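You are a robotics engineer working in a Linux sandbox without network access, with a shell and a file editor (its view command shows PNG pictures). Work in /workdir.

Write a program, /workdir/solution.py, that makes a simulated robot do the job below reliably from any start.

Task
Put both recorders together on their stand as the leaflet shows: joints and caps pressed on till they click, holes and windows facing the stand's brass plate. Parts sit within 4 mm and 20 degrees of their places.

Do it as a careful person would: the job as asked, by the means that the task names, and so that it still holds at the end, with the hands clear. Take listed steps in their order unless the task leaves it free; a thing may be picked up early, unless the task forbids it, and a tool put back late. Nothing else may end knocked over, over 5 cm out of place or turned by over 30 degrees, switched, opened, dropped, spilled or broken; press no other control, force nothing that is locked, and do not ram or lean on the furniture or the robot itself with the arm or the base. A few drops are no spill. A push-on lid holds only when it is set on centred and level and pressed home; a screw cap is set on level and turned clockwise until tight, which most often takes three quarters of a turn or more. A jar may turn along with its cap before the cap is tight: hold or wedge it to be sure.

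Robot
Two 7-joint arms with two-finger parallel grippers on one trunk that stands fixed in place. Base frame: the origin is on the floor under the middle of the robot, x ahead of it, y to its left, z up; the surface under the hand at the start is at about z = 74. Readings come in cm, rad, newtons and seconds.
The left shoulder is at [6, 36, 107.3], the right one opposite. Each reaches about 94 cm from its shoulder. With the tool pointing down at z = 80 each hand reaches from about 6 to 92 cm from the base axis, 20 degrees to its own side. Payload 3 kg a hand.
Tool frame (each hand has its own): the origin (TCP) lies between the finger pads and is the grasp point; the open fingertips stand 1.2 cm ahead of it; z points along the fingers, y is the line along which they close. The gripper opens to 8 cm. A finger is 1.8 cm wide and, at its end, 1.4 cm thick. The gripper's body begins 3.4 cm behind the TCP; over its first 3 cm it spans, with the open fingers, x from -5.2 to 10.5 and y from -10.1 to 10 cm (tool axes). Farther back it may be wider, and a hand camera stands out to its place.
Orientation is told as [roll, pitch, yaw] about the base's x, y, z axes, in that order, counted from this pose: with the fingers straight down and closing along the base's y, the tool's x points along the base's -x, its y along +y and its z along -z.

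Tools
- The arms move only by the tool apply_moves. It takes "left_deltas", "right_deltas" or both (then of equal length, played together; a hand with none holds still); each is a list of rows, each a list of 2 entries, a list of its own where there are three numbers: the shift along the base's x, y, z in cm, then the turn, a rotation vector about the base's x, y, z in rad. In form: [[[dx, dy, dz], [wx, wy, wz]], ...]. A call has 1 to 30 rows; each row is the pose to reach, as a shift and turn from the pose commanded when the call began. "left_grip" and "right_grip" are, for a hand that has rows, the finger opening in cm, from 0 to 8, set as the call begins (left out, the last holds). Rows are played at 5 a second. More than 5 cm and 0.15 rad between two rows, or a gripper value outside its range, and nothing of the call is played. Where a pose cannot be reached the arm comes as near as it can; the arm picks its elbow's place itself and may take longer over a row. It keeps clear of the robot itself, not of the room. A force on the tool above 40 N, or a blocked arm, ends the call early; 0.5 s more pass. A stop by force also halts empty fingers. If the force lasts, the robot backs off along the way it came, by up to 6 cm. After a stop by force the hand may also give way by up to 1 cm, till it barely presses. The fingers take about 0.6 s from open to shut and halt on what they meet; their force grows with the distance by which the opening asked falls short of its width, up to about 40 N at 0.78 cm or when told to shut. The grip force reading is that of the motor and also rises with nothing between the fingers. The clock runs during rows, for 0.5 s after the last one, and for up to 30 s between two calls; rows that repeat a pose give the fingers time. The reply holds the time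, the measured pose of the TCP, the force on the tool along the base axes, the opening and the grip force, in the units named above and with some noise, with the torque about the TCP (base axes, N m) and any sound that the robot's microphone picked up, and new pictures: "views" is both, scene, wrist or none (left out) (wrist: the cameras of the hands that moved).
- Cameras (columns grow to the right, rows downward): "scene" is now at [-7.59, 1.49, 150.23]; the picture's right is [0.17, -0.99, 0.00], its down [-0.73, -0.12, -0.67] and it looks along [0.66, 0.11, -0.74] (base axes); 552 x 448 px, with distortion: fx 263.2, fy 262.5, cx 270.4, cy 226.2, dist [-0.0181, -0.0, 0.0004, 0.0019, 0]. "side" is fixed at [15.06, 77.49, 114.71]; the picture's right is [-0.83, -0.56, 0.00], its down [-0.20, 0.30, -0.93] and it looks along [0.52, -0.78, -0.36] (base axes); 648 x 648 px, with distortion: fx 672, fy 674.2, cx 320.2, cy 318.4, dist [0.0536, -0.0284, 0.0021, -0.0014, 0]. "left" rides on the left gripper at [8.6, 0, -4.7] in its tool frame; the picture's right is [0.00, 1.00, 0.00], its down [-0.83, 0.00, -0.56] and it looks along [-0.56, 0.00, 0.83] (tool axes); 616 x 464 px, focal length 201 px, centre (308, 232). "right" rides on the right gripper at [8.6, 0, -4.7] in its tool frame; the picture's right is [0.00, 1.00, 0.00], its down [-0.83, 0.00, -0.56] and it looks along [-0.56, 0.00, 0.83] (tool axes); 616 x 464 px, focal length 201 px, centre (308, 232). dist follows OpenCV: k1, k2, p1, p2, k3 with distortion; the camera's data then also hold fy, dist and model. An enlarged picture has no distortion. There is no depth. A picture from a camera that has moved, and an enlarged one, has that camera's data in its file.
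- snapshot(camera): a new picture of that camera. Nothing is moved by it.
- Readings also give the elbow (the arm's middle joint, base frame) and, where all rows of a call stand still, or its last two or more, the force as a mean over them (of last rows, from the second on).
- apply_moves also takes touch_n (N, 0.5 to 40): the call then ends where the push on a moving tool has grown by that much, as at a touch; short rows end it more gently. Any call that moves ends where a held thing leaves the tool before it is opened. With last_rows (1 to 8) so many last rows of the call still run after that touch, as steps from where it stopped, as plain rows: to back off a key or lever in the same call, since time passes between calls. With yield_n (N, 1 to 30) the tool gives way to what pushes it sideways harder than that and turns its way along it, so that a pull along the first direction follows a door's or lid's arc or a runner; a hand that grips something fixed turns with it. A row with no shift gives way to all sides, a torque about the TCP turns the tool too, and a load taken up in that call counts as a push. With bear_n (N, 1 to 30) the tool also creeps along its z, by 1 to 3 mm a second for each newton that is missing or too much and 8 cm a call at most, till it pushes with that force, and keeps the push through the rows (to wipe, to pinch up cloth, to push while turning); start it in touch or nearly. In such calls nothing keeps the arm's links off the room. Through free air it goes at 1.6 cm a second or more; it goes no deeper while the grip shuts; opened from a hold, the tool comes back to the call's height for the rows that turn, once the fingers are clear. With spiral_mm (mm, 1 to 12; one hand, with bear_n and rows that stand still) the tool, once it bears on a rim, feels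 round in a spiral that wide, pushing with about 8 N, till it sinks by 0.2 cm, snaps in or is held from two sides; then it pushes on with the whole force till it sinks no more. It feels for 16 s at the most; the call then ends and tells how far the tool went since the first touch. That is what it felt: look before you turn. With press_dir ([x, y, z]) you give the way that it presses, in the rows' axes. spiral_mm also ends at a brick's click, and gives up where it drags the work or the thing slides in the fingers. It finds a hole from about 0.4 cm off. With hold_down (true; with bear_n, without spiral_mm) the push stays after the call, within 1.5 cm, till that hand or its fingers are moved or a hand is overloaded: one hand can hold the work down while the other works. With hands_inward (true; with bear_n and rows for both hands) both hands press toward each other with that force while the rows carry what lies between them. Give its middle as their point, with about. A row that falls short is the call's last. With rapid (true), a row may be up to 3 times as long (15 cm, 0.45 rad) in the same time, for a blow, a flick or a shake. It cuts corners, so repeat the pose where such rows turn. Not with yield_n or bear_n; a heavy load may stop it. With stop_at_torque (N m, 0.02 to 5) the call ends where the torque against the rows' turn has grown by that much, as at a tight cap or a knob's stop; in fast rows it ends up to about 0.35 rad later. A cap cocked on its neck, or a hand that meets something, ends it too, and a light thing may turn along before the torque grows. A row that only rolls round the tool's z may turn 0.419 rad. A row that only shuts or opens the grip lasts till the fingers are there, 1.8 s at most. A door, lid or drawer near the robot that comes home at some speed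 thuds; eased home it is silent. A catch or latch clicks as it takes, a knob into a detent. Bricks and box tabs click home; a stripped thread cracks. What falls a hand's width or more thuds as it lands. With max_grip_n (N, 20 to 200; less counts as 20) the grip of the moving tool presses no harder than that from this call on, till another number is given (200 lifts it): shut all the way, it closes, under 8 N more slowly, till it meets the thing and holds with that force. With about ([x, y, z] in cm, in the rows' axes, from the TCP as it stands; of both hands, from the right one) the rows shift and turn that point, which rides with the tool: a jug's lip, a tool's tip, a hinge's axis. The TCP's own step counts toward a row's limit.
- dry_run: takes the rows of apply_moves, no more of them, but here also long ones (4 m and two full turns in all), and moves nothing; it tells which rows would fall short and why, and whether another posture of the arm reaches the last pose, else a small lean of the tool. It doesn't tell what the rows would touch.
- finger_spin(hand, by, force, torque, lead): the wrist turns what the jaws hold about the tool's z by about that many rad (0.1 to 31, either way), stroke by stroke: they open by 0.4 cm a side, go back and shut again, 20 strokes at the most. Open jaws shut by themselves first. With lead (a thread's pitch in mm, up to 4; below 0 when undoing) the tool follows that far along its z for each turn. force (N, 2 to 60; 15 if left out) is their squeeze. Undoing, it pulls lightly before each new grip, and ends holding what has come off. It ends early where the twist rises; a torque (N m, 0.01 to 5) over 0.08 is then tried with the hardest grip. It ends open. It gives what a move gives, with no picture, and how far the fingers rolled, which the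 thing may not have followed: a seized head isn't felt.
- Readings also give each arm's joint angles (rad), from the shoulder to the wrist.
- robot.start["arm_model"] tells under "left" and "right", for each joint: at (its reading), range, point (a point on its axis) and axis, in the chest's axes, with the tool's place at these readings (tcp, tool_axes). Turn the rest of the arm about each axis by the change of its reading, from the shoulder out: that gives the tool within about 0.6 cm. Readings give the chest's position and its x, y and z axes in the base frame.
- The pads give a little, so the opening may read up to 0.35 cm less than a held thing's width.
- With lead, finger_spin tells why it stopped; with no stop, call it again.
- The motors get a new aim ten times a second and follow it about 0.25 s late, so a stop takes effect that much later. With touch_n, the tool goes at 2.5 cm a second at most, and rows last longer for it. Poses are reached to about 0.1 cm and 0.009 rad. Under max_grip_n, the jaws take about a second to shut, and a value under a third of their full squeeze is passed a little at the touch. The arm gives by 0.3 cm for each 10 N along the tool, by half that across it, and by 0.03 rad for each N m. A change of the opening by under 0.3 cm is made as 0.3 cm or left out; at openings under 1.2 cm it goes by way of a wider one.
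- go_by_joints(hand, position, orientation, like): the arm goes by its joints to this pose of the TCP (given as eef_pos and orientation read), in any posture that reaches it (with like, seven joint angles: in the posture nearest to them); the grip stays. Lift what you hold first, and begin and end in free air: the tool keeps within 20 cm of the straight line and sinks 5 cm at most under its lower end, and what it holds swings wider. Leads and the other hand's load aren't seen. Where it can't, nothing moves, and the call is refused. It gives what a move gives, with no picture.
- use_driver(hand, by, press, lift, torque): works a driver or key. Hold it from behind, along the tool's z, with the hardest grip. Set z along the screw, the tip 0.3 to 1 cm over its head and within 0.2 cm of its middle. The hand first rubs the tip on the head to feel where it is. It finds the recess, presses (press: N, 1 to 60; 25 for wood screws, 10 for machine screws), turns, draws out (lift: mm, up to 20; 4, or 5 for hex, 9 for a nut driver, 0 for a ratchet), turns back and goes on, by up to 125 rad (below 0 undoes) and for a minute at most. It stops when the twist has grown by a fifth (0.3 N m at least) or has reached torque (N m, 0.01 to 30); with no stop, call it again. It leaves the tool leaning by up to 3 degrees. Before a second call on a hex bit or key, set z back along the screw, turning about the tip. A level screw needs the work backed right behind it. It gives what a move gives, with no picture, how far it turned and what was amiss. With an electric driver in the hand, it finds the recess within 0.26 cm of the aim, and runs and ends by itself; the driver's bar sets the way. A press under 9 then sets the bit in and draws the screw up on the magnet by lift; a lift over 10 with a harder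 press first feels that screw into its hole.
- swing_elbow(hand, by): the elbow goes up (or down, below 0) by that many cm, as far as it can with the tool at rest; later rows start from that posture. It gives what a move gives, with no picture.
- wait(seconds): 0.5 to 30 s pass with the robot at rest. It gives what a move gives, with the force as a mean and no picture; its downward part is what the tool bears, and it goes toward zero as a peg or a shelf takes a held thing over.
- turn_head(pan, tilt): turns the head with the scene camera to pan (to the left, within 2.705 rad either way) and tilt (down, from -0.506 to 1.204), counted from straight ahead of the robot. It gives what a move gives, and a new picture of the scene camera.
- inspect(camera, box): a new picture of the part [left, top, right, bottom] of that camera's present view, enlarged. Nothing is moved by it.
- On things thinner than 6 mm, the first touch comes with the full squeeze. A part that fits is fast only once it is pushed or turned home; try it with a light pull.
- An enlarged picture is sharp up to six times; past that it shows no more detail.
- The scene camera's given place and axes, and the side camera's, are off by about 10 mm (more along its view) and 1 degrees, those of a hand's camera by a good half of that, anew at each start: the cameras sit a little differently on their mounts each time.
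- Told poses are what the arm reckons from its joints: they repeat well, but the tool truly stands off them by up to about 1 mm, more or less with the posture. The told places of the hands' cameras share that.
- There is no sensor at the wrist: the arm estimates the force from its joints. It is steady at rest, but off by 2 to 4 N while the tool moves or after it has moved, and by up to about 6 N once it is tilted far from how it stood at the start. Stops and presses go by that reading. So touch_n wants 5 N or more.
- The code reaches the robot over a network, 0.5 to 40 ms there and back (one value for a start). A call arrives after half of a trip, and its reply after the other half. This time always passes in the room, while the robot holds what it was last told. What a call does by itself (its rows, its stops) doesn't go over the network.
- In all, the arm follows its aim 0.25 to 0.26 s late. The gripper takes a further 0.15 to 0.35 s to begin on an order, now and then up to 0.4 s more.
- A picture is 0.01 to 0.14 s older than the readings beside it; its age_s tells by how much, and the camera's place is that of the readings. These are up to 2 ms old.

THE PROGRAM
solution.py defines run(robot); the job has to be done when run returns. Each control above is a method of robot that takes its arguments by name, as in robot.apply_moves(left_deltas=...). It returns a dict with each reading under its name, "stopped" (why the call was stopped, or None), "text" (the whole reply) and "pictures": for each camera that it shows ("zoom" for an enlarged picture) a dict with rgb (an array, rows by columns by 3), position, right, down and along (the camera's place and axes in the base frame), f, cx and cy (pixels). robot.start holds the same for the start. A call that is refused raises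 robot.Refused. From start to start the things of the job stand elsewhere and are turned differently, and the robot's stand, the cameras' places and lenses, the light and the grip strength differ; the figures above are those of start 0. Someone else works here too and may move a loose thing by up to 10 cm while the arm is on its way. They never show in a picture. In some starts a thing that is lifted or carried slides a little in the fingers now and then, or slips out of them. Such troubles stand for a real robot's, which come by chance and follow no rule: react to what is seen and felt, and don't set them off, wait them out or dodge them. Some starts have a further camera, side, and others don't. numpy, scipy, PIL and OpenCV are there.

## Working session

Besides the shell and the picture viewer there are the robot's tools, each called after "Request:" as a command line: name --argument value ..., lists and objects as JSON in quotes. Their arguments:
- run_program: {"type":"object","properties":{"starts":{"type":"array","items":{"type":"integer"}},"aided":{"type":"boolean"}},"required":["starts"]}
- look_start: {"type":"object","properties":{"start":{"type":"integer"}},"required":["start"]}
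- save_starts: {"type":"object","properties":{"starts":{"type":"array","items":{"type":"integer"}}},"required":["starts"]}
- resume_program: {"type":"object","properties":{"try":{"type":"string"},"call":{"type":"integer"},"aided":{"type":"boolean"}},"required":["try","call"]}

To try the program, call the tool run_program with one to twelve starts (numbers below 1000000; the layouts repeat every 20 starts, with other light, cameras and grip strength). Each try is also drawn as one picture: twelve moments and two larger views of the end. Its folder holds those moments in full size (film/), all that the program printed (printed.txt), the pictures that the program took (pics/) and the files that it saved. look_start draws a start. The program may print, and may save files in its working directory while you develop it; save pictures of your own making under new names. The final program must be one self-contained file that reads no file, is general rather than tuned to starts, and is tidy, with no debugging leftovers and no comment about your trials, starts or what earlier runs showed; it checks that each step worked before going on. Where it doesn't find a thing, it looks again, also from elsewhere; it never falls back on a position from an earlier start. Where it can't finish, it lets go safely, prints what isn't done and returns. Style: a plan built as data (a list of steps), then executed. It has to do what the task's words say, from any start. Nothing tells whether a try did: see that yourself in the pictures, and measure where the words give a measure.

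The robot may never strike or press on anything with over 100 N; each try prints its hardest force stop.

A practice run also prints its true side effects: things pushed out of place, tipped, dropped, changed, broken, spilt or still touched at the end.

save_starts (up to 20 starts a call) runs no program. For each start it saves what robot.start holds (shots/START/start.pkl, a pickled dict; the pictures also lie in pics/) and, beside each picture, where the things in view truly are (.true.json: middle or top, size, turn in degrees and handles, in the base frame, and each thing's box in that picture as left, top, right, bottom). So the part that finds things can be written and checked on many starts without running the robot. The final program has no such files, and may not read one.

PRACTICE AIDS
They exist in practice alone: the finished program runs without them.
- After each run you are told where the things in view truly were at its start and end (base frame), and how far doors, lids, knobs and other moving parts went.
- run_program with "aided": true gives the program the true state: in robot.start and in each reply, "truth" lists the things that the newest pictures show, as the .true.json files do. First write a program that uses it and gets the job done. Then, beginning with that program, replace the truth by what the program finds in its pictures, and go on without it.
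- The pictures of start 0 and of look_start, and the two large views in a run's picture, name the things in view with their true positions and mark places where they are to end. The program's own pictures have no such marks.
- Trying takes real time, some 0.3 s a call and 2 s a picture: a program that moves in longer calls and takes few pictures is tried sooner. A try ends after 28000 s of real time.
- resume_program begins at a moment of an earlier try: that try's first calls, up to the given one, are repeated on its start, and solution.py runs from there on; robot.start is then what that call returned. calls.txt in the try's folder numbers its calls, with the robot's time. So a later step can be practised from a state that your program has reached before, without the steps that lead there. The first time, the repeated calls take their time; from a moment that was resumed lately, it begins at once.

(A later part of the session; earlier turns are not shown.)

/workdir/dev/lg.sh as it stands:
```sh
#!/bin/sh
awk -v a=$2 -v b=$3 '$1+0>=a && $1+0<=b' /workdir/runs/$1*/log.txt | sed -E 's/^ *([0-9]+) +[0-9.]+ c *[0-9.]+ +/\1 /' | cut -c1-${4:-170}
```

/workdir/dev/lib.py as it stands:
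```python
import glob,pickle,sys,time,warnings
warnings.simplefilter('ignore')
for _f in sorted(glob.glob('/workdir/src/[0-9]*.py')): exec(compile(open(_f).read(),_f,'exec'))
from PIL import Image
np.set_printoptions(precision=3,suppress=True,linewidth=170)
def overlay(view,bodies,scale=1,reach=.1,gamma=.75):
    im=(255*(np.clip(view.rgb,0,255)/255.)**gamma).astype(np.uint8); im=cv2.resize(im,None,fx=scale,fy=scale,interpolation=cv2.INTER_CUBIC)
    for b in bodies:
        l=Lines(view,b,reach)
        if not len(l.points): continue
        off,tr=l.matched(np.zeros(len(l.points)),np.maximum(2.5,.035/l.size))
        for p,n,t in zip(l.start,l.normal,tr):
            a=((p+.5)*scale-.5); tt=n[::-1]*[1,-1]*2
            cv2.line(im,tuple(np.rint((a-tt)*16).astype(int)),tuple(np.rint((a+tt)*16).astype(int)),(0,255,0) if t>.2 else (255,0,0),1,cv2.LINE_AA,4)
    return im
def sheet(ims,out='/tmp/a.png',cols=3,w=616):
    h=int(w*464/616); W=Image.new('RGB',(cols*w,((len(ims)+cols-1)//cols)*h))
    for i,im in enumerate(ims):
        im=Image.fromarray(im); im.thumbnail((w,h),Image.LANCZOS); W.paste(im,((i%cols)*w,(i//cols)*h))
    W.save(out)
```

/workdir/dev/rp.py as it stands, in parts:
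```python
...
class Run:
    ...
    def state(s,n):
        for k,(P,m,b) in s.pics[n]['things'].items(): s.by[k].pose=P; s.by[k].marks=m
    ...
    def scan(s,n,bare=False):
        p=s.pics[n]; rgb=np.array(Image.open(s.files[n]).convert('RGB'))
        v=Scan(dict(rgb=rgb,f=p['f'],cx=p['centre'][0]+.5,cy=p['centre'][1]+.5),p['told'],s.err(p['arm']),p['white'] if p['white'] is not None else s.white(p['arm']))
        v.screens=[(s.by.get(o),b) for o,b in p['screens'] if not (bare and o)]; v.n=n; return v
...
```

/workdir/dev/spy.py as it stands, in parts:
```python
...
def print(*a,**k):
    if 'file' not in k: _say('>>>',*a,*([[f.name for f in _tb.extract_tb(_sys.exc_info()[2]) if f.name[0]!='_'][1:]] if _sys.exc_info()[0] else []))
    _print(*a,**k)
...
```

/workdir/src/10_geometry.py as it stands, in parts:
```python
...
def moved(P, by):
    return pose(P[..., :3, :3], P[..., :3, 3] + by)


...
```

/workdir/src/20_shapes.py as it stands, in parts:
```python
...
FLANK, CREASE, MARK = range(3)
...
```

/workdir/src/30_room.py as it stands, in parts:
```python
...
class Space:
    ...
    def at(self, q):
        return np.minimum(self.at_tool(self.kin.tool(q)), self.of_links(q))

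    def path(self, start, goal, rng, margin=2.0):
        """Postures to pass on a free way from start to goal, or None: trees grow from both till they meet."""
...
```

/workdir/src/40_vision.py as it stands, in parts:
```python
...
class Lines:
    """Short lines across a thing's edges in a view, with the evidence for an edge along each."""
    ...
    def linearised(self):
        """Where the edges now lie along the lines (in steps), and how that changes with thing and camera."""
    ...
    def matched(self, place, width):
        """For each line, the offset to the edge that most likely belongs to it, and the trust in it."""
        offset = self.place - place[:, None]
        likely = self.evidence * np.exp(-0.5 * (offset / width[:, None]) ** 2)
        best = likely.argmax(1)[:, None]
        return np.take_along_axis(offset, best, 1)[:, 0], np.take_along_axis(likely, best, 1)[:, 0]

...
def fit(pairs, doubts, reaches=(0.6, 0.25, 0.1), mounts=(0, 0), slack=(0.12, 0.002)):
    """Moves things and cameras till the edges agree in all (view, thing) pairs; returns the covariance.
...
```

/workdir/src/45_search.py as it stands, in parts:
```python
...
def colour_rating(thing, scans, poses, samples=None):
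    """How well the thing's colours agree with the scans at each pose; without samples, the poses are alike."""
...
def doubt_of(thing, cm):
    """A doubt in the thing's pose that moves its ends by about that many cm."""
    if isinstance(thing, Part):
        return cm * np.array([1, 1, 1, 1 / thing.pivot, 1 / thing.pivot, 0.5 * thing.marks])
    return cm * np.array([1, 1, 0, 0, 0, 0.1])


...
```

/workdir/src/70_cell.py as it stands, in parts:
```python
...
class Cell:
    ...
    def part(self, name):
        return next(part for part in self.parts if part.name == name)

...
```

View /tmp/a.png

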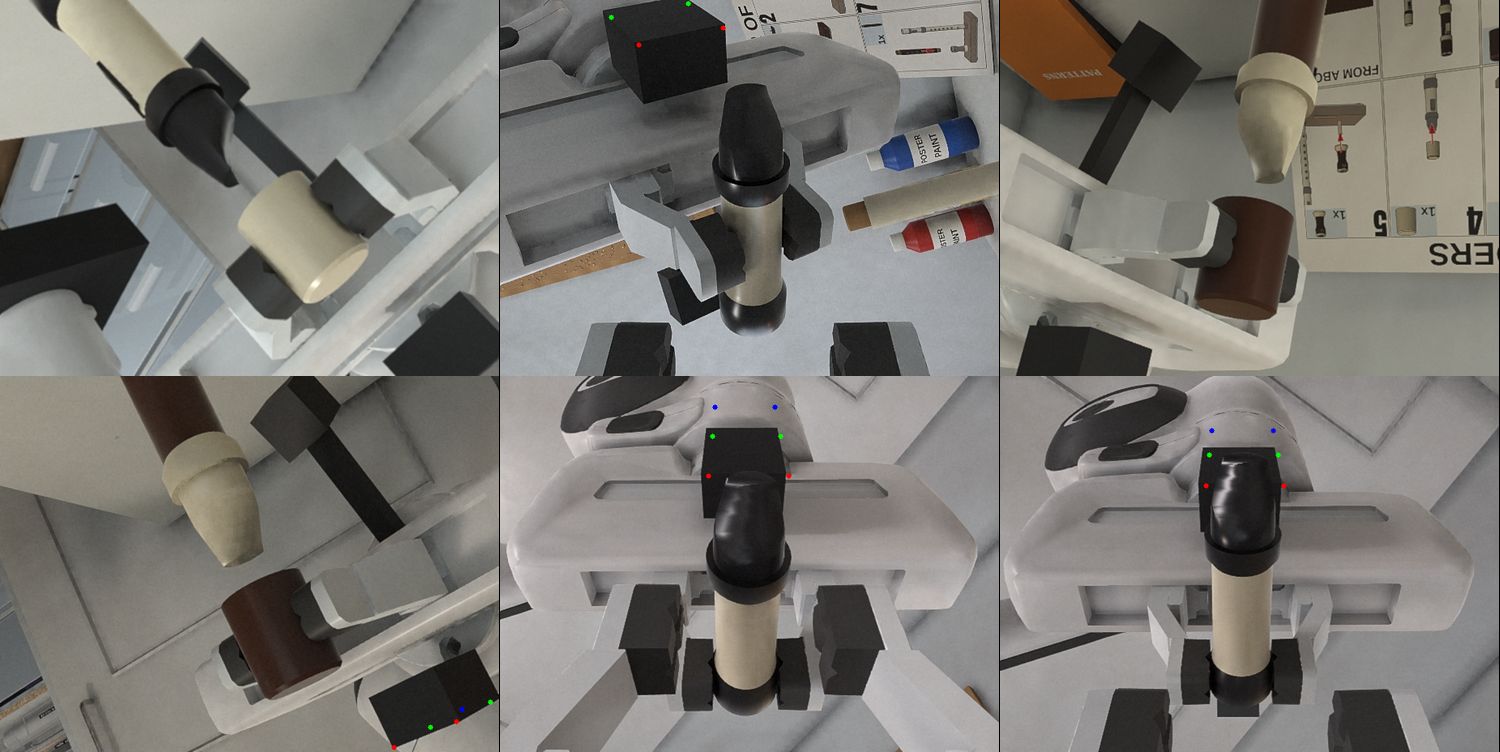

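```bash
cd /workdir; sh dev/lg.sh 022_start110 40 125 200 | head -90
```

```text
40 recognised: True cream cap 1/1 40/40 0/0 err [-0.11  0.08  0.05] tilt 109/109
40 check_hold: slid 0.07 z0.4 t15 a1 s0.4
40 set_down 
45 examine cream cap
49 settle: True cream cap [47, 49] 36/36 65/67 0/0 col 1.02 err [-0.02  0.01  0.  ] tilt 90/90
49 shut_in: False cream cap
49 examine brown foot
54 ! MOVED recorder stand [69.6, -5.0, 76.9] at 53 -> [63.4, -4.6, 76.9] 0
55 ! MOVED recorder stand [63.4, -4.6, 76.9] at 54 -> [62.2, -4.5, 76.9] 0
56 settle: True brown foot [53, 56] 82/94 126/130 0/0 col 0.94 err [-0.02  0.07  0.14] tilt 92/92
56 find_marks: True [53, 56] 75/94 124/131 15/16 err [-0.03  0.04  0.05] tilt 93/92
56 shut_in: False brown foot
56 examine brown cap
66 settle: True brown cap [62, 66] 44/50 66/67 0/0 col 0.90 err [-0.03  0.05  0.05] tilt 90/90
66 shut_in: False brown cap
66 carry_out CREAM BODY
66 examine cream body
72 settle: True cream body [69, 72] 227/229 115/123 0/0 col 0.89 err [-0.06  0.02 -0.02] tilt 90/90
72 find_marks: True [69, 72] 229/231 120/127 112/112 err [-0.07 -0.01  0.02] tilt 90/90
72 misfit: aside 27.37 height -0.15 lean 1.575 turn 1.01
74 take ('right', 'z9.5 t-0 a3 s0.0')
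76 recognised: True cream body 116/116 54/62 56/56 err [-0.07 -0.03  0.1 ] tilt 90/90
78 recognised: True cream body 102/106 59/64 48/48 err [-0.06 -0.02  0.09] tilt 90/90
80 take: gap 1.59 want 1.62
82 recognised: True cream body 72/73 60/62 24/24 err [-0.11 -0.03  0.07] tilt 90/90
82 check_hold: slid 0.08 z9.5 t0 a3 s0.1
82 mount ('right', '')
86 recognised: True cream body 71/71 58/60 24/24 err [-0.16  0.03 -0.03] tilt 0/0 yaw 1
86 check_hold: slid 0.12 z9.5 t-0 a8 s0.2
94 recognised: True cream body 233/249 151/157 32/33 err [-0.1  -0.04 -0.17] tilt 0/0 yaw 0
94 recognised: False stand 1/79 14/222 0/0 err [ 7.47 -0.6 ] yaw 1.1
94 measure: False [88, 91, 94]
95 recognised: True cream body 226/241 155/156 32/33 err [-0.13 -0.02 -0.1 ] tilt 0/0 yaw 0
95 check_hold: slid 0.07 z9.5 t-0 a8 s0.2
95 recognised: True cream body 231/247 151/157 32/32 err [-0.09 -0.02  0.02] tilt 0/0 yaw 0
95 recognised: False stand 1/77 11/218 0/0 err [ 7.38 -0.67] yaw 1.7
95 measure: False [88, 91, 94]
97 recognised: True cream body 338/353 199/205 32/32 err [-0.06 -0.02 -0.05] tilt 0/0 yaw 0
97 recognised: False stand 5/105 11/311 0/0 err [ 7.24 -0.61] yaw 0.0
97 measure: False [88, 91, 94, 97]
98 recognised: True cream body 337/350 204/205 32/32 err [-0.1   0.   -0.05] tilt 0/0 yaw 0
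98 check_hold: slid 0.08 z9.5 t-0 a8 s0.3
98 recognised: True cream body 333/349 199/205 32/33 err [-0.04 -0.03  0.11] tilt 0/0 yaw 0
98 recognised: False stand 4/103 9/309 0/0 err [ 7.14 -0.58] yaw 1.4
98 measure: False [88, 91, 94, 97]
98 recognised: False stand 4/103 9/309 0/0 err [ 7.38 -0.7 ] yaw 1.5
98 survey stand
112 settle: False stand [102, 104, 110, 112] 10/142 95/547 0/0 col -0.75 err [ 7.24 -0.69] yaw 4.5
112 settle: True stand [102, 104, 110, 112] 174/178 636/641 0/0 col 0.80 err [ 0.05 -0.01] yaw -0.6
112 settle: False sopranino board [102, 104, 110, 112] 0/0 89/136 0/0 col 0.29 err [-0.31 -0.02] yaw -0.3
112 settle: False sopranino board [102, 104, 110, 112] 0/0 55/134 0/0 col 0.25 err [ 2.39 -0.24] yaw -0.3
112 settle: True brown body [102, 104, 110, 112] 242/244 101/104 0/0 col 0.84 err [ 0.18  0.06 -0.32] tilt 90/90
112 settle: True brown head [102, 104, 110, 112] 136/142 130/141 0/0 col 0.78 err [ 0.12 -0.02 -0.06] tilt 90/90
112 settle: True cream head [102, 104, 110, 112] 60/60 62/65 0/0 col 0.64 err [-0.03 -0.12 -0.08] tilt 89/90
112 settle: True brown foot [102, 104, 110, 112] 121/129 151/160 0/0 col 0.82 err [ 0.25  0.05 -0.32] tilt 94/92
112 settle: True brown cap [102, 104, 110, 112] 26/26 45/48 0/0 col 0.81 err [ 0.12 -0.06 -0.37] tilt 90/90
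112 settle: False cream cap [102, 104, 110, 112] 19/40 44/71 0/0 col 0.94 err [-0.05 -0.06 -0.06] tilt 89/90
112 settle: False cream cap [102, 104, 110, 112] 18/36 22/42 0/0 col 0.76 err [ 0.36 -0.16 -0.1 ] tilt 51/90
112 settle: False cream cap [102, 104, 110, 112] 20/40 48/71 0/0 col 0.88 err [ 0.51 -0.62 -0.75] tilt 75/90
122 settle: True stand [115, 117, 120, 122] 47/56 274/277 0/0 col 0.93 err [ 0.2  -0.04] yaw -0.6
122 settle: False sopranino board [115, 117, 120, 122] 0/0 15/73 0/0 col -0.73 err [0.06 0.17] yaw -0.5
122 settle: False sopranino board [115, 117, 120, 122] 0/0 3/83 0/0 col -0.52 err [-5.01  6.2 ] yaw 3.7
122 settle: True brown body [115, 117, 120, 122] 176/185 74/79 0/0 col 0.65 err [ 0.52  0.06 -0.45] tilt 90/90
122 settle: True brown head [115, 117, 120, 122] 41/45 48/48 0/0 col 0.44 err [0.23 0.01 0.01] tilt 87/90
122 settle: False cream head [115, 117, 120, 122] 0/17 1/28 0/0 col -0.01 err [ 0.04  0.01 -0.03] tilt 91/90
122 settle: False cream head [115, 117, 120, 122] 17/38 0/11 0/0 col 0.32 err [  5.82 -16.19  -0.25] tilt 55/90
122 settle: False cream head [115, 117, 120, 122] 20/22 21/43 0/0 col 0.41 err [-12.38  92.09  -0.71] tilt 57/90
122 settle: True brown foot [115, 117, 120, 122] 9/9 10/10 0/0 col 0.48 err [ 0.26  0.07 -0.2 ] tilt 98/92
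122 settle: False brown cap [115, 117, 120, 122] 0/4 0/7 0/0 col -0.28 err [ 0.12 -0.09 -0.35] tilt 91/90
122 settle: False brown cap [115, 117, 120, 122] 23/24 22/81 0/0 col 0.45 err [-23.52   6.01   0.87] tilt 132/90
122 settle: False brown cap [115, 117, 120, 122] 31/48 14/37 0/0 col 0.01 err [-21.33  92.88   1.36] tilt 73/90
122 settle: False cream cap [115, 117, 120, 122] 6/20 13/47 0/0 col -0.86 err [ 0.04 -0.16  0.17] tilt 95/90
122 settle: False cream cap [115, 117, 120, 122] 8/18 3/14 0/0 col 0.88 err [28.02 -4.7  -0.07] tilt 9/90
122 settle: False cream cap [115, 117, 120, 122] 10/17 1/12 0/0 col 0.88 err [28.82 -5.21 -0.58] tilt 13/90
```

```bash
cd /workdir; grep -n "recognised: False" runs/022_start112/log.txt | head -5; cat dev/f4.py; cat dev/sv.py | head -60; ls dev
```

```text
210: 397  573.0 c 44.6    recognised: False brown cap 4/24 21/22 0/0 err [ 0.07 -0.05  0.04] tilt 77/77
216: 409  589.1 c 46.4    recognised: False brown cap 4/24 24/24 0/0 err [ 0.03 -0.07  0.02] tilt 76/77
222: 420  603.0 c 48.0    recognised: False brown cap 4/24 23/24 0/0 err [ 0.05 -0.04  0.  ] tilt 77/77
228: 433  621.6 c 49.8    recognised: False brown cap 4/24 24/24 0/0 err [ 0.04 -0.07  0.01] tilt 76/77
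234: 446  639.6 c 51.5    recognised: False brown cap 4/24 24/24 0/0 err [ 0.05 -0.08  0.01] tilt 76/77
from fake import *
import traceback,re
def synth(n):
    rng=np.random.default_rng(n); c=setup(n%20,rng)
    if n>=20:
        d=np.array([rng.uniform(59,77),rng.uniform(-10,10),74])-c.middle
        for t in c.things: t.pose=moved(t.pose,d)
        c.stand.pose=c.stand.pose@spin(rng.uniform(0,7))
        x,y,_=c.middle=c.middle+d; c.room=c.furniture(74,x+16.3,y-63,y+75)
    c.rng=rng
    return c
VIEW=[]
omj=lib.measure_joint
def mj(h,step,sight,res):
    sc=omj(h,step,sight,res); w=[s.pose[:3,3]-sight[0] for s in sc[1:]]
    el=[np.degrees(np.arcsin(unit(v)[2])) for v in w]; sep=np.degrees(angle_between(*[v*[1,1,0] for v in w[:2]]))
    hid=[int(screened(s.pose[:3,3],sight[:1]+1.8*unit(v),h.cell.solids()+h.other.screens())[0]) for s,v in zip(sc[1:],w)]
    if max(el)>45 or not 15<sep<165 or max(map(norm,w))>42 or any(hid): LOG.append('VIEW el %s sep %d d %s hid %s'%(np.round(el),sep,np.round([norm(v) for v in w]),hid))
    return sc
lib.measure_joint=mj
if __name__=='__main__':
  for n in map(int,sys.argv[1:]):
    c=synth(n); T=time.time(); out=[]
    for k,part in enumerate(c.parts):
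      LOG.clear()
      if not part.cradled: lib.lay_ready(c,part,PLAN[:k])
      if LOG: out.append(' READY SETD %s %s'%(part.name,LOG))
    for st,part in zip(PLAN,c.parts):
      LOG.clear(); t0=time.time()
      try: lib.carry_out(c,st)
      except Trouble as e: out.append('  !! %s'%e); part.bearer=None; part.pose=c.site(st)[1]; part.pass_to(c.stand)
      if len(LOG)>2 or time.time()-t0>8: out.append('  %-10s '%part.name+', '.join(l if l[:4]!='take' else l[:6]+'E'*('ENDS' in l) for l in LOG)+' t %.1f'%(time.time()-t0))
    print('layout',n,np.round(c.middle[:2]),'yaw %d'%np.degrees(np.arctan2(c.stand.pose[1,0],c.stand.pose[0,0])),'calls',c.robot.n,'t %d'%(time.time()-T),*[o for o in out if re.search('VIEW|!!|SETD|mount, mount|mount.*mount.*mount',o)],flush=True)
from lib import *
NAMES={'cream body':'cream body joint','cream head':'cream head joint','brown body':'brown body joint','brown head':'brown head joint','brown foot':'brown foot joint','cream cap':'cream mouthpiece cap','brown cap':'brown mouthpiece cap','stand':'recorder stand','sopranino board':'sopranino parts board','descant board':'descant parts board'}
def mkview(p,err):
    v=View(dict(rgb=p['rgb'],f=p['f'],cx=p['centre'][0]+.5,cy=p['centre'][1]+.5),p['told'],err); v.screens=[(None,s) for s in p['screens']]; return v
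def true_pose(thing,t):
    c=np.array(t['centre']); a=np.radians(t['yaw'])
    if not isinstance(thing,Part): return pose(rot(2,a),[c[0],c[1],74])
    return pose(rot(2,a)@rot(0,np.radians(t['tilt'])*-1)@rot(2,-np.pi/2),c)@shift(z=-thing.length/2)
def world(tr):
    tr={t['name']:t for t in tr} if isinstance(tr,list) else tr
    things=[make_stand()]+make_boards()+make_parts()
    for th in things: th.pose=true_pose(th,tr[NAMES[th.name]]) if NAMES[th.name] in tr else None
    return things
SURVEYS=sorted(glob.glob('/workdir/runs/01[345]_*/survey.pkl'))
ba.py
ba2.py
ba3.py
ba4.py
ba5.py
ba5b.py
br.py
cams012.pkl
cur.py
e1.py
e2.py
e3.py
e4.py
e5.py
e6.py
e7.py
e8.py
ed.py
errs.pkl
f2.py
f3.py
f4.py
f5.py
f6.py
fake.py
g1.py
g2.py
g3.py
g4.py
g5.py
g6.py
geo.py
hb.py
home.py
hull.py
lay.py
lg.sh
lib.py
log.py
mk.sh
mont.py
par.json
par_new.json
q.py
rect.py
rp.py
s1.py
seen0.pkl
seen1.pkl
sp.py
spy.py
sv.py
t.py
t2.py
tr.py
v1.py
v2.py
v3.py
x0.py
xlib.py
xlib2.py
```

```bash
cd /workdir; grep -h "press " runs/02[12]*/log.txt | sed -E 's/^ *([0-9]+) +[0-9.]+ c *[0-9.]+ +/\1 /' | grep -E "foot|cream body" | cut -c1-200; cd dev; python3 - <<'E'
from rp import *
R=Run('022_start112')
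for n in (397,409):
    R.state(n); p=R.by['brown cap']; v=R.scan(n)
    print([round(colour_rating(p,[v],moved(p.pose,d)[None])[0],2) for d in ([0,0,0],[.3,0,0],[0,.3,0],[0,0,.3],[.6,0,0],[0,.6,0],[0,0,.6],[1,0,0],[0,1,0],[0,0,1])])
v=R.scan(397); R.state(397)
sheet([np.uint8(v.rgb),overlay(v,[R.by['brown cap']])],cols=2,w=616)
E
```

```text
60 press cream body err [-0.1  -0.08  0.04] tilt 0/0 yaw 1 off 0.04 | 0.25:-0(0.04) 0.06:0 0.04:4 0.04:8 0.04:11 0.04:-0
105 press cream body err [ 0.07  0.02 -0.02] tilt 0/0 yaw -1 off 0.08 | 0.26:-0(0.05) 0.08:-0 0.01:3 0.01:6 0.00:12 0.01:1
280 press brown foot err [ 0.01 -0.09 -0.02] tilt 0/0 yaw 0 off 0.01 | 0.28:-1(0.02) 0.07:-1 0.02:2 0.02:5 0.02:9 0.02:-0
54 press cream body err [-0.1  -0.04  0.01] tilt 0/0 yaw 0 off 0.04 | 0.21:-0(0.05) 0.02:-0 0.00:5 0.00:10 0.00:0
96 press cream body err [ 0.05 -0.03  0.04] tilt 0/0 yaw -1 off 0.05 | 0.17:1(0.01) 0.04:1 -0.00:5 -0.00:11 -0.00:1
294 press brown foot err [-0.03 -0.07 -0.03] tilt 0/0 yaw 83 off 0.04 | 2.93:0(0.01)S -0.01:6 -0.01:11 -0.01:10
337 press brown foot err [-0.05  0.03 -0.  ] tilt 0/0 yaw -0 off 0.06 | 2.98:0(0.06)S 0.02:5S 0.02:5 0.02:9 0.02:1
58 press cream body err [ 0.01 -0.03 -0.04] tilt 0/0 yaw 1 off 0.07 | 0.25:2(0.03) 0.04:-0 -0.02:4 -0.02:8 -0.02:12 -0.02:2
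201 press brown foot err [-0.03  0.07 -0.06] tilt 0/0 yaw 1 off 0.06 | 0.21:2(0.03) 0.07:3 0.02:8 0.02:10 0.02:4
57 press cream body err [-0.05 -0.03  0.02] tilt 0/0 yaw -0 off 0.05 | 0.18:0(0.04) 0.01:2 0.01:7 0.01:11 0.01:2
57 press cream body err [-0.07 -0.14 -0.01] tilt 0/0 yaw -0 off 0.04 | 0.22:2(0.02) 0.01:1 -0.02:4 -0.02:8 -0.02:12 -0.02:2
222 press brown foot err [-0.04 -0.06  0.02] tilt 0/0 yaw 8 off 0.02 | 0.18:0(0.01) 0.04:1 0.03:4 0.03:8 0.03:12 0.03:1
58 press cream body err [ 0.02 -0.   -0.07] tilt 0/0 yaw 0 off 0.05 | 0.15:1(0.02) -0.02:1 -0.02:5 -0.02:9 -0.02:12 -0.02:1
95 press cream body err [ 0.02 -0.06 -0.  ] tilt 0/0 yaw 1 off 0.01 | 0.28:1(0.04) 0.06:1 -0.00:4 -0.00:7 -0.00:9 -0.00:1
258 press brown foot err [ 0.03 -0.08  0.03] tilt 0/0 yaw -0 off 0.02 | 0.18:2(0.01) 0.12:2 0.01:6 0.01:10 0.01:3
79 press cream body err [ 0.02 -0.02 -0.05] tilt 0/0 yaw 0 off 0.06 | 0.21:1(0.06) 0.01:1 -0.04:4 -0.04:8 -0.04:13 -0.04:1
224 press brown foot err [ 0.08 -0.08  0.05] tilt 0/0 yaw -2 off 0.06 | 0.29:-0(0.04) 0.02:-0 0.01:4 0.01:8 0.03:12 0.03:3
86 press cream body err [ 0.08 -0.1  -0.02] tilt 0/0 yaw 1 off 0.04 | 0.22:1(0.07) 0.01:1 -0.02:4 -0.02:9 -0.02:13 -0.02:2
235 press brown foot err [ 0.05  0.03 -0.02] tilt 0/0 yaw 0 off 0.07 | 0.14:0(0.04) 0.02:1 0.02:5 0.02:10 0.03:1
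154 press cream body err [-0.04 -0.01 -0.02] tilt 0/0 yaw 1 off 0.02 | 0.18:-1(0.03) 0.01:-1 -0.02:4 -0.02:8 -0.02:14 -0.02:-0
294 press brown foot err [0.05 0.05 0.03] tilt 0/0 yaw 1 off 0.05 | 2.94:-2(0.07)S 0.24:6 0.23:13 0.24:9
334 press brown foot err [ 0.07  0.   -0.01] tilt 0/0 yaw 3 off 0.04 | 0.15:0(0.02) 0.03:1 0.03:5 0.02:8 0.02:12 0.02:1
79 press cream body err [ 0.03 -0.02  0.02] tilt 0/0 yaw -0 off 0.05 | 0.20:3(0.03) -0.04:2 -0.04:5 -0.04:9 -0.04:15 -0.04:2
225 press brown foot err [0.01 0.08 0.02] tilt 0/1 yaw -0 off 0.03 | 0.19:-1(0.06) 0.04:-0 0.03:2 0.03:5 0.03:9 0.03:12 0.03:-2
84 press cream body err [ 0.06  0.06 -0.21] tilt 0/1 yaw -0 off 0.01 | 0.20:4(0.01) 0.01:3 -0.21:3 -0.23:8 -0.23:14 -0.22:3
258 press brown foot err [0.13 0.04 0.07] tilt 0/0 yaw 0 off 0.08 | 0.23:-0(0.03) 0.06:1 0.06:4 -0.00:8 -0.00:12 -0.00:3
114 press cream body err [ 0.01 -0.04 -0.  ] tilt 0/1 yaw -1 off 0.05 | 0.22:1(0.05) -0.01:1 -0.01:5 -0.01:9 -0.01:1
280 press brown foot err [-0.02 -0.03  0.06] tilt 0/0 yaw 27 off 0.03 | 0.32:2(0.04)S 0.29:7 0.26:10 0.31:0
[np.float32(0.91), np.float32(0.85), np.float32(0.85), np.float32(0.75), np.float32(0.73), np.float32(0.59), np.float32(0.58), np.float32(0.58), np.float32(0.42), np.float32(0.34)]
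[np.float32(0.87), np.float32(0.74), np.float32(0.78), np.float32(0.68), np.float32(0.68), np.float32(0.57), np.float32(0.46), np.float32(0.5), np.float32(0.39), np.float32(0.36)]
```

View /tmp/a.png

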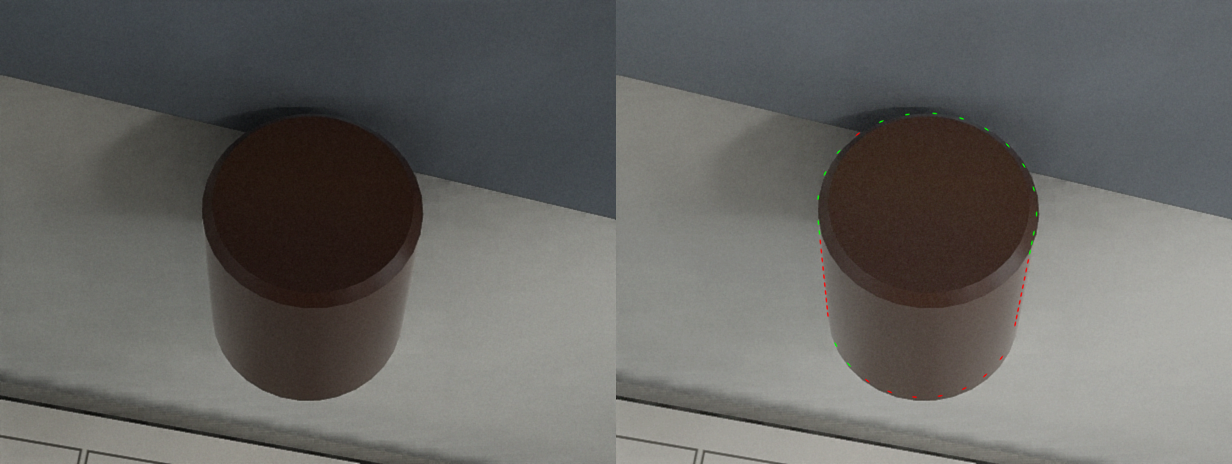

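```bash
cd /workdir/dev; cat lib.py; cat > v4.py <<'E'
from rp import *
import lib,glob,os
TH=[.2]
def tally(self):
    borne = self.matched(self.linearised()[0], np.maximum(2.5, 0.035 / self.size))[1]
    self.thing.raw=getattr(self.thing,'raw',[])+[(borne,self.kind)]
    return np.array([np.bincount(self.kind.astype(int), c, 3) for c in (borne>.2, np.ones(len(borne)))])
lib.Lines.tally=tally
def rec(raw,th):
    if not raw: return False,0
    b=np.concatenate([r[0] for r in raw]); k=np.concatenate([r[1] for r in raw]).astype(int)
    bo=np.bincount(k,b>np.where(k==FLANK,th,.2),3); se=np.bincount(k,None,3); s=bo.sum()/(se.sum()+2)
    return s>.6 and (bo+4>.45*se).all(),s
rng=np.random.default_rng(0); T=[];F=[]
for d in sorted(glob.glob('/workdir/runs/02[12]*')):
    R=Run(os.path.basename(d))
    for n,p in R.pics.items():
        if 'take' not in p['stack']: continue
        R.state(n); part=min([x for x in R.parts if x.pose is not None],key=lambda x:norm(np.cross(x.middle-p['tool'][:3,3],p['tool'][:3,2]))+.3*norm(x.middle-p['tool'][:3,3])-.3*x.pivot); P=part.pose; v=R.scan(n)
        for k,D in enumerate([0,rng.uniform(.7,2),rng.uniform(2,6)]):
            a=rng.uniform(0,7); part.pose=moved(P,D*np.array([np.cos(a),np.sin(a),0])); part.raw=[]
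            fit([(v,part)],{part:doubt_of(part,.12)},(.4,.2,.1)); off=norm(part.middle-at(P,part.pivot*Z))
            row=[rec(part.raw,t) for t in (.2,.16,.13,.1)]
            if k==0:
                T.append(row)
                if row[0][1]<.72: print(d[-8:],n,part.name,[round(r[1],2) for r in row])
            elif off>.4: F.append(row)
T=np.array(T);F=np.array(F); print(len(T),T[:,:,0].mean(0),len(F),F[:,:,0].mean(0))
E
python3 v4.py
```

```text
import glob,pickle,sys,time,warnings
warnings.simplefilter('ignore')
for _f in sorted(glob.glob('/workdir/src/[0-9]*.py')): exec(compile(open(_f).read(),_f,'exec'))
from PIL import Image
np.set_printoptions(precision=3,suppress=True,linewidth=170)
def overlay(view,bodies,scale=1,reach=.1,gamma=.75):
    im=(255*(np.clip(view.rgb,0,255)/255.)**gamma).astype(np.uint8); im=cv2.resize(im,None,fx=scale,fy=scale,interpolation=cv2.INTER_CUBIC)
    for b in bodies:
        l=Lines(view,b,reach)
        if not len(l.points): continue
        off,tr=l.matched(np.zeros(len(l.points)),np.maximum(2.5,.035/l.size))
        for p,n,t in zip(l.start,l.normal,tr):
            a=((p+.5)*scale-.5); tt=n[::-1]*[1,-1]*2
            cv2.line(im,tuple(np.rint((a-tt)*16).astype(int)),tuple(np.rint((a+tt)*16).astype(int)),(0,255,0) if t>.2 else (255,0,0),1,cv2.LINE_AA,4)
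    return im
def sheet(ims,out='/tmp/a.png',cols=3,w=616):
    h=int(w*464/616); W=Image.new('RGB',(cols*w,((len(ims)+cols-1)//cols)*h))
    for i,im in enumerate(ims):
        im=Image.fromarray(im); im.thumbnail((w,h),Image.LANCZOS); W.paste(im,((i%cols)*w,(i//cols)*h))
    W.save(out)
start101 201 cream cap [np.float64(0.6), np.float64(0.6), np.float64(0.6), np.float64(0.6)]
start101 203 cream cap [np.float64(0.71), np.float64(0.71), np.float64(0.71), np.float64(0.71)]
start112 397 brown cap [np.float64(0.52), np.float64(0.85), np.float64(0.92), np.float64(0.94)]
start112 409 brown cap [np.float64(0.56), np.float64(0.92), np.float64(0.92), np.float64(0.94)]
start112 420 brown cap [np.float64(0.54), np.float64(0.88), np.float64(0.94), np.float64(0.94)]
start112 433 brown cap [np.float64(0.56), np.float64(0.9), np.float64(0.94), np.float64(0.94)]
start112 446 brown cap [np.float64(0.56), np.float64(0.92), np.float64(0.96), np.float64(0.96)]
start112 461 brown cap [np.float64(0.56), np.float64(0.86), np.float64(0.92), np.float64(0.96)]
start112 472 brown cap [np.float64(0.54), np.float64(0.9), np.float64(0.92), np.float64(0.94)]
start112 484 brown cap [np.float64(0.52), np.float64(0.85), np.float64(0.92), np.float64(0.94)]
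start112 498 brown cap [np.float64(0.56), np.float64(0.88), np.float64(0.94), np.float64(0.96)]
start112 511 brown cap [np.float64(0.54), np.float64(0.86), np.float64(0.9), np.float64(0.94)]
start112 523 brown cap [np.float64(0.54), np.float64(0.9), np.float64(0.92), np.float64(0.94)]
247 [0.955 1.    1.    1.   ] 487 [0.004 0.01  0.014 0.021]
```

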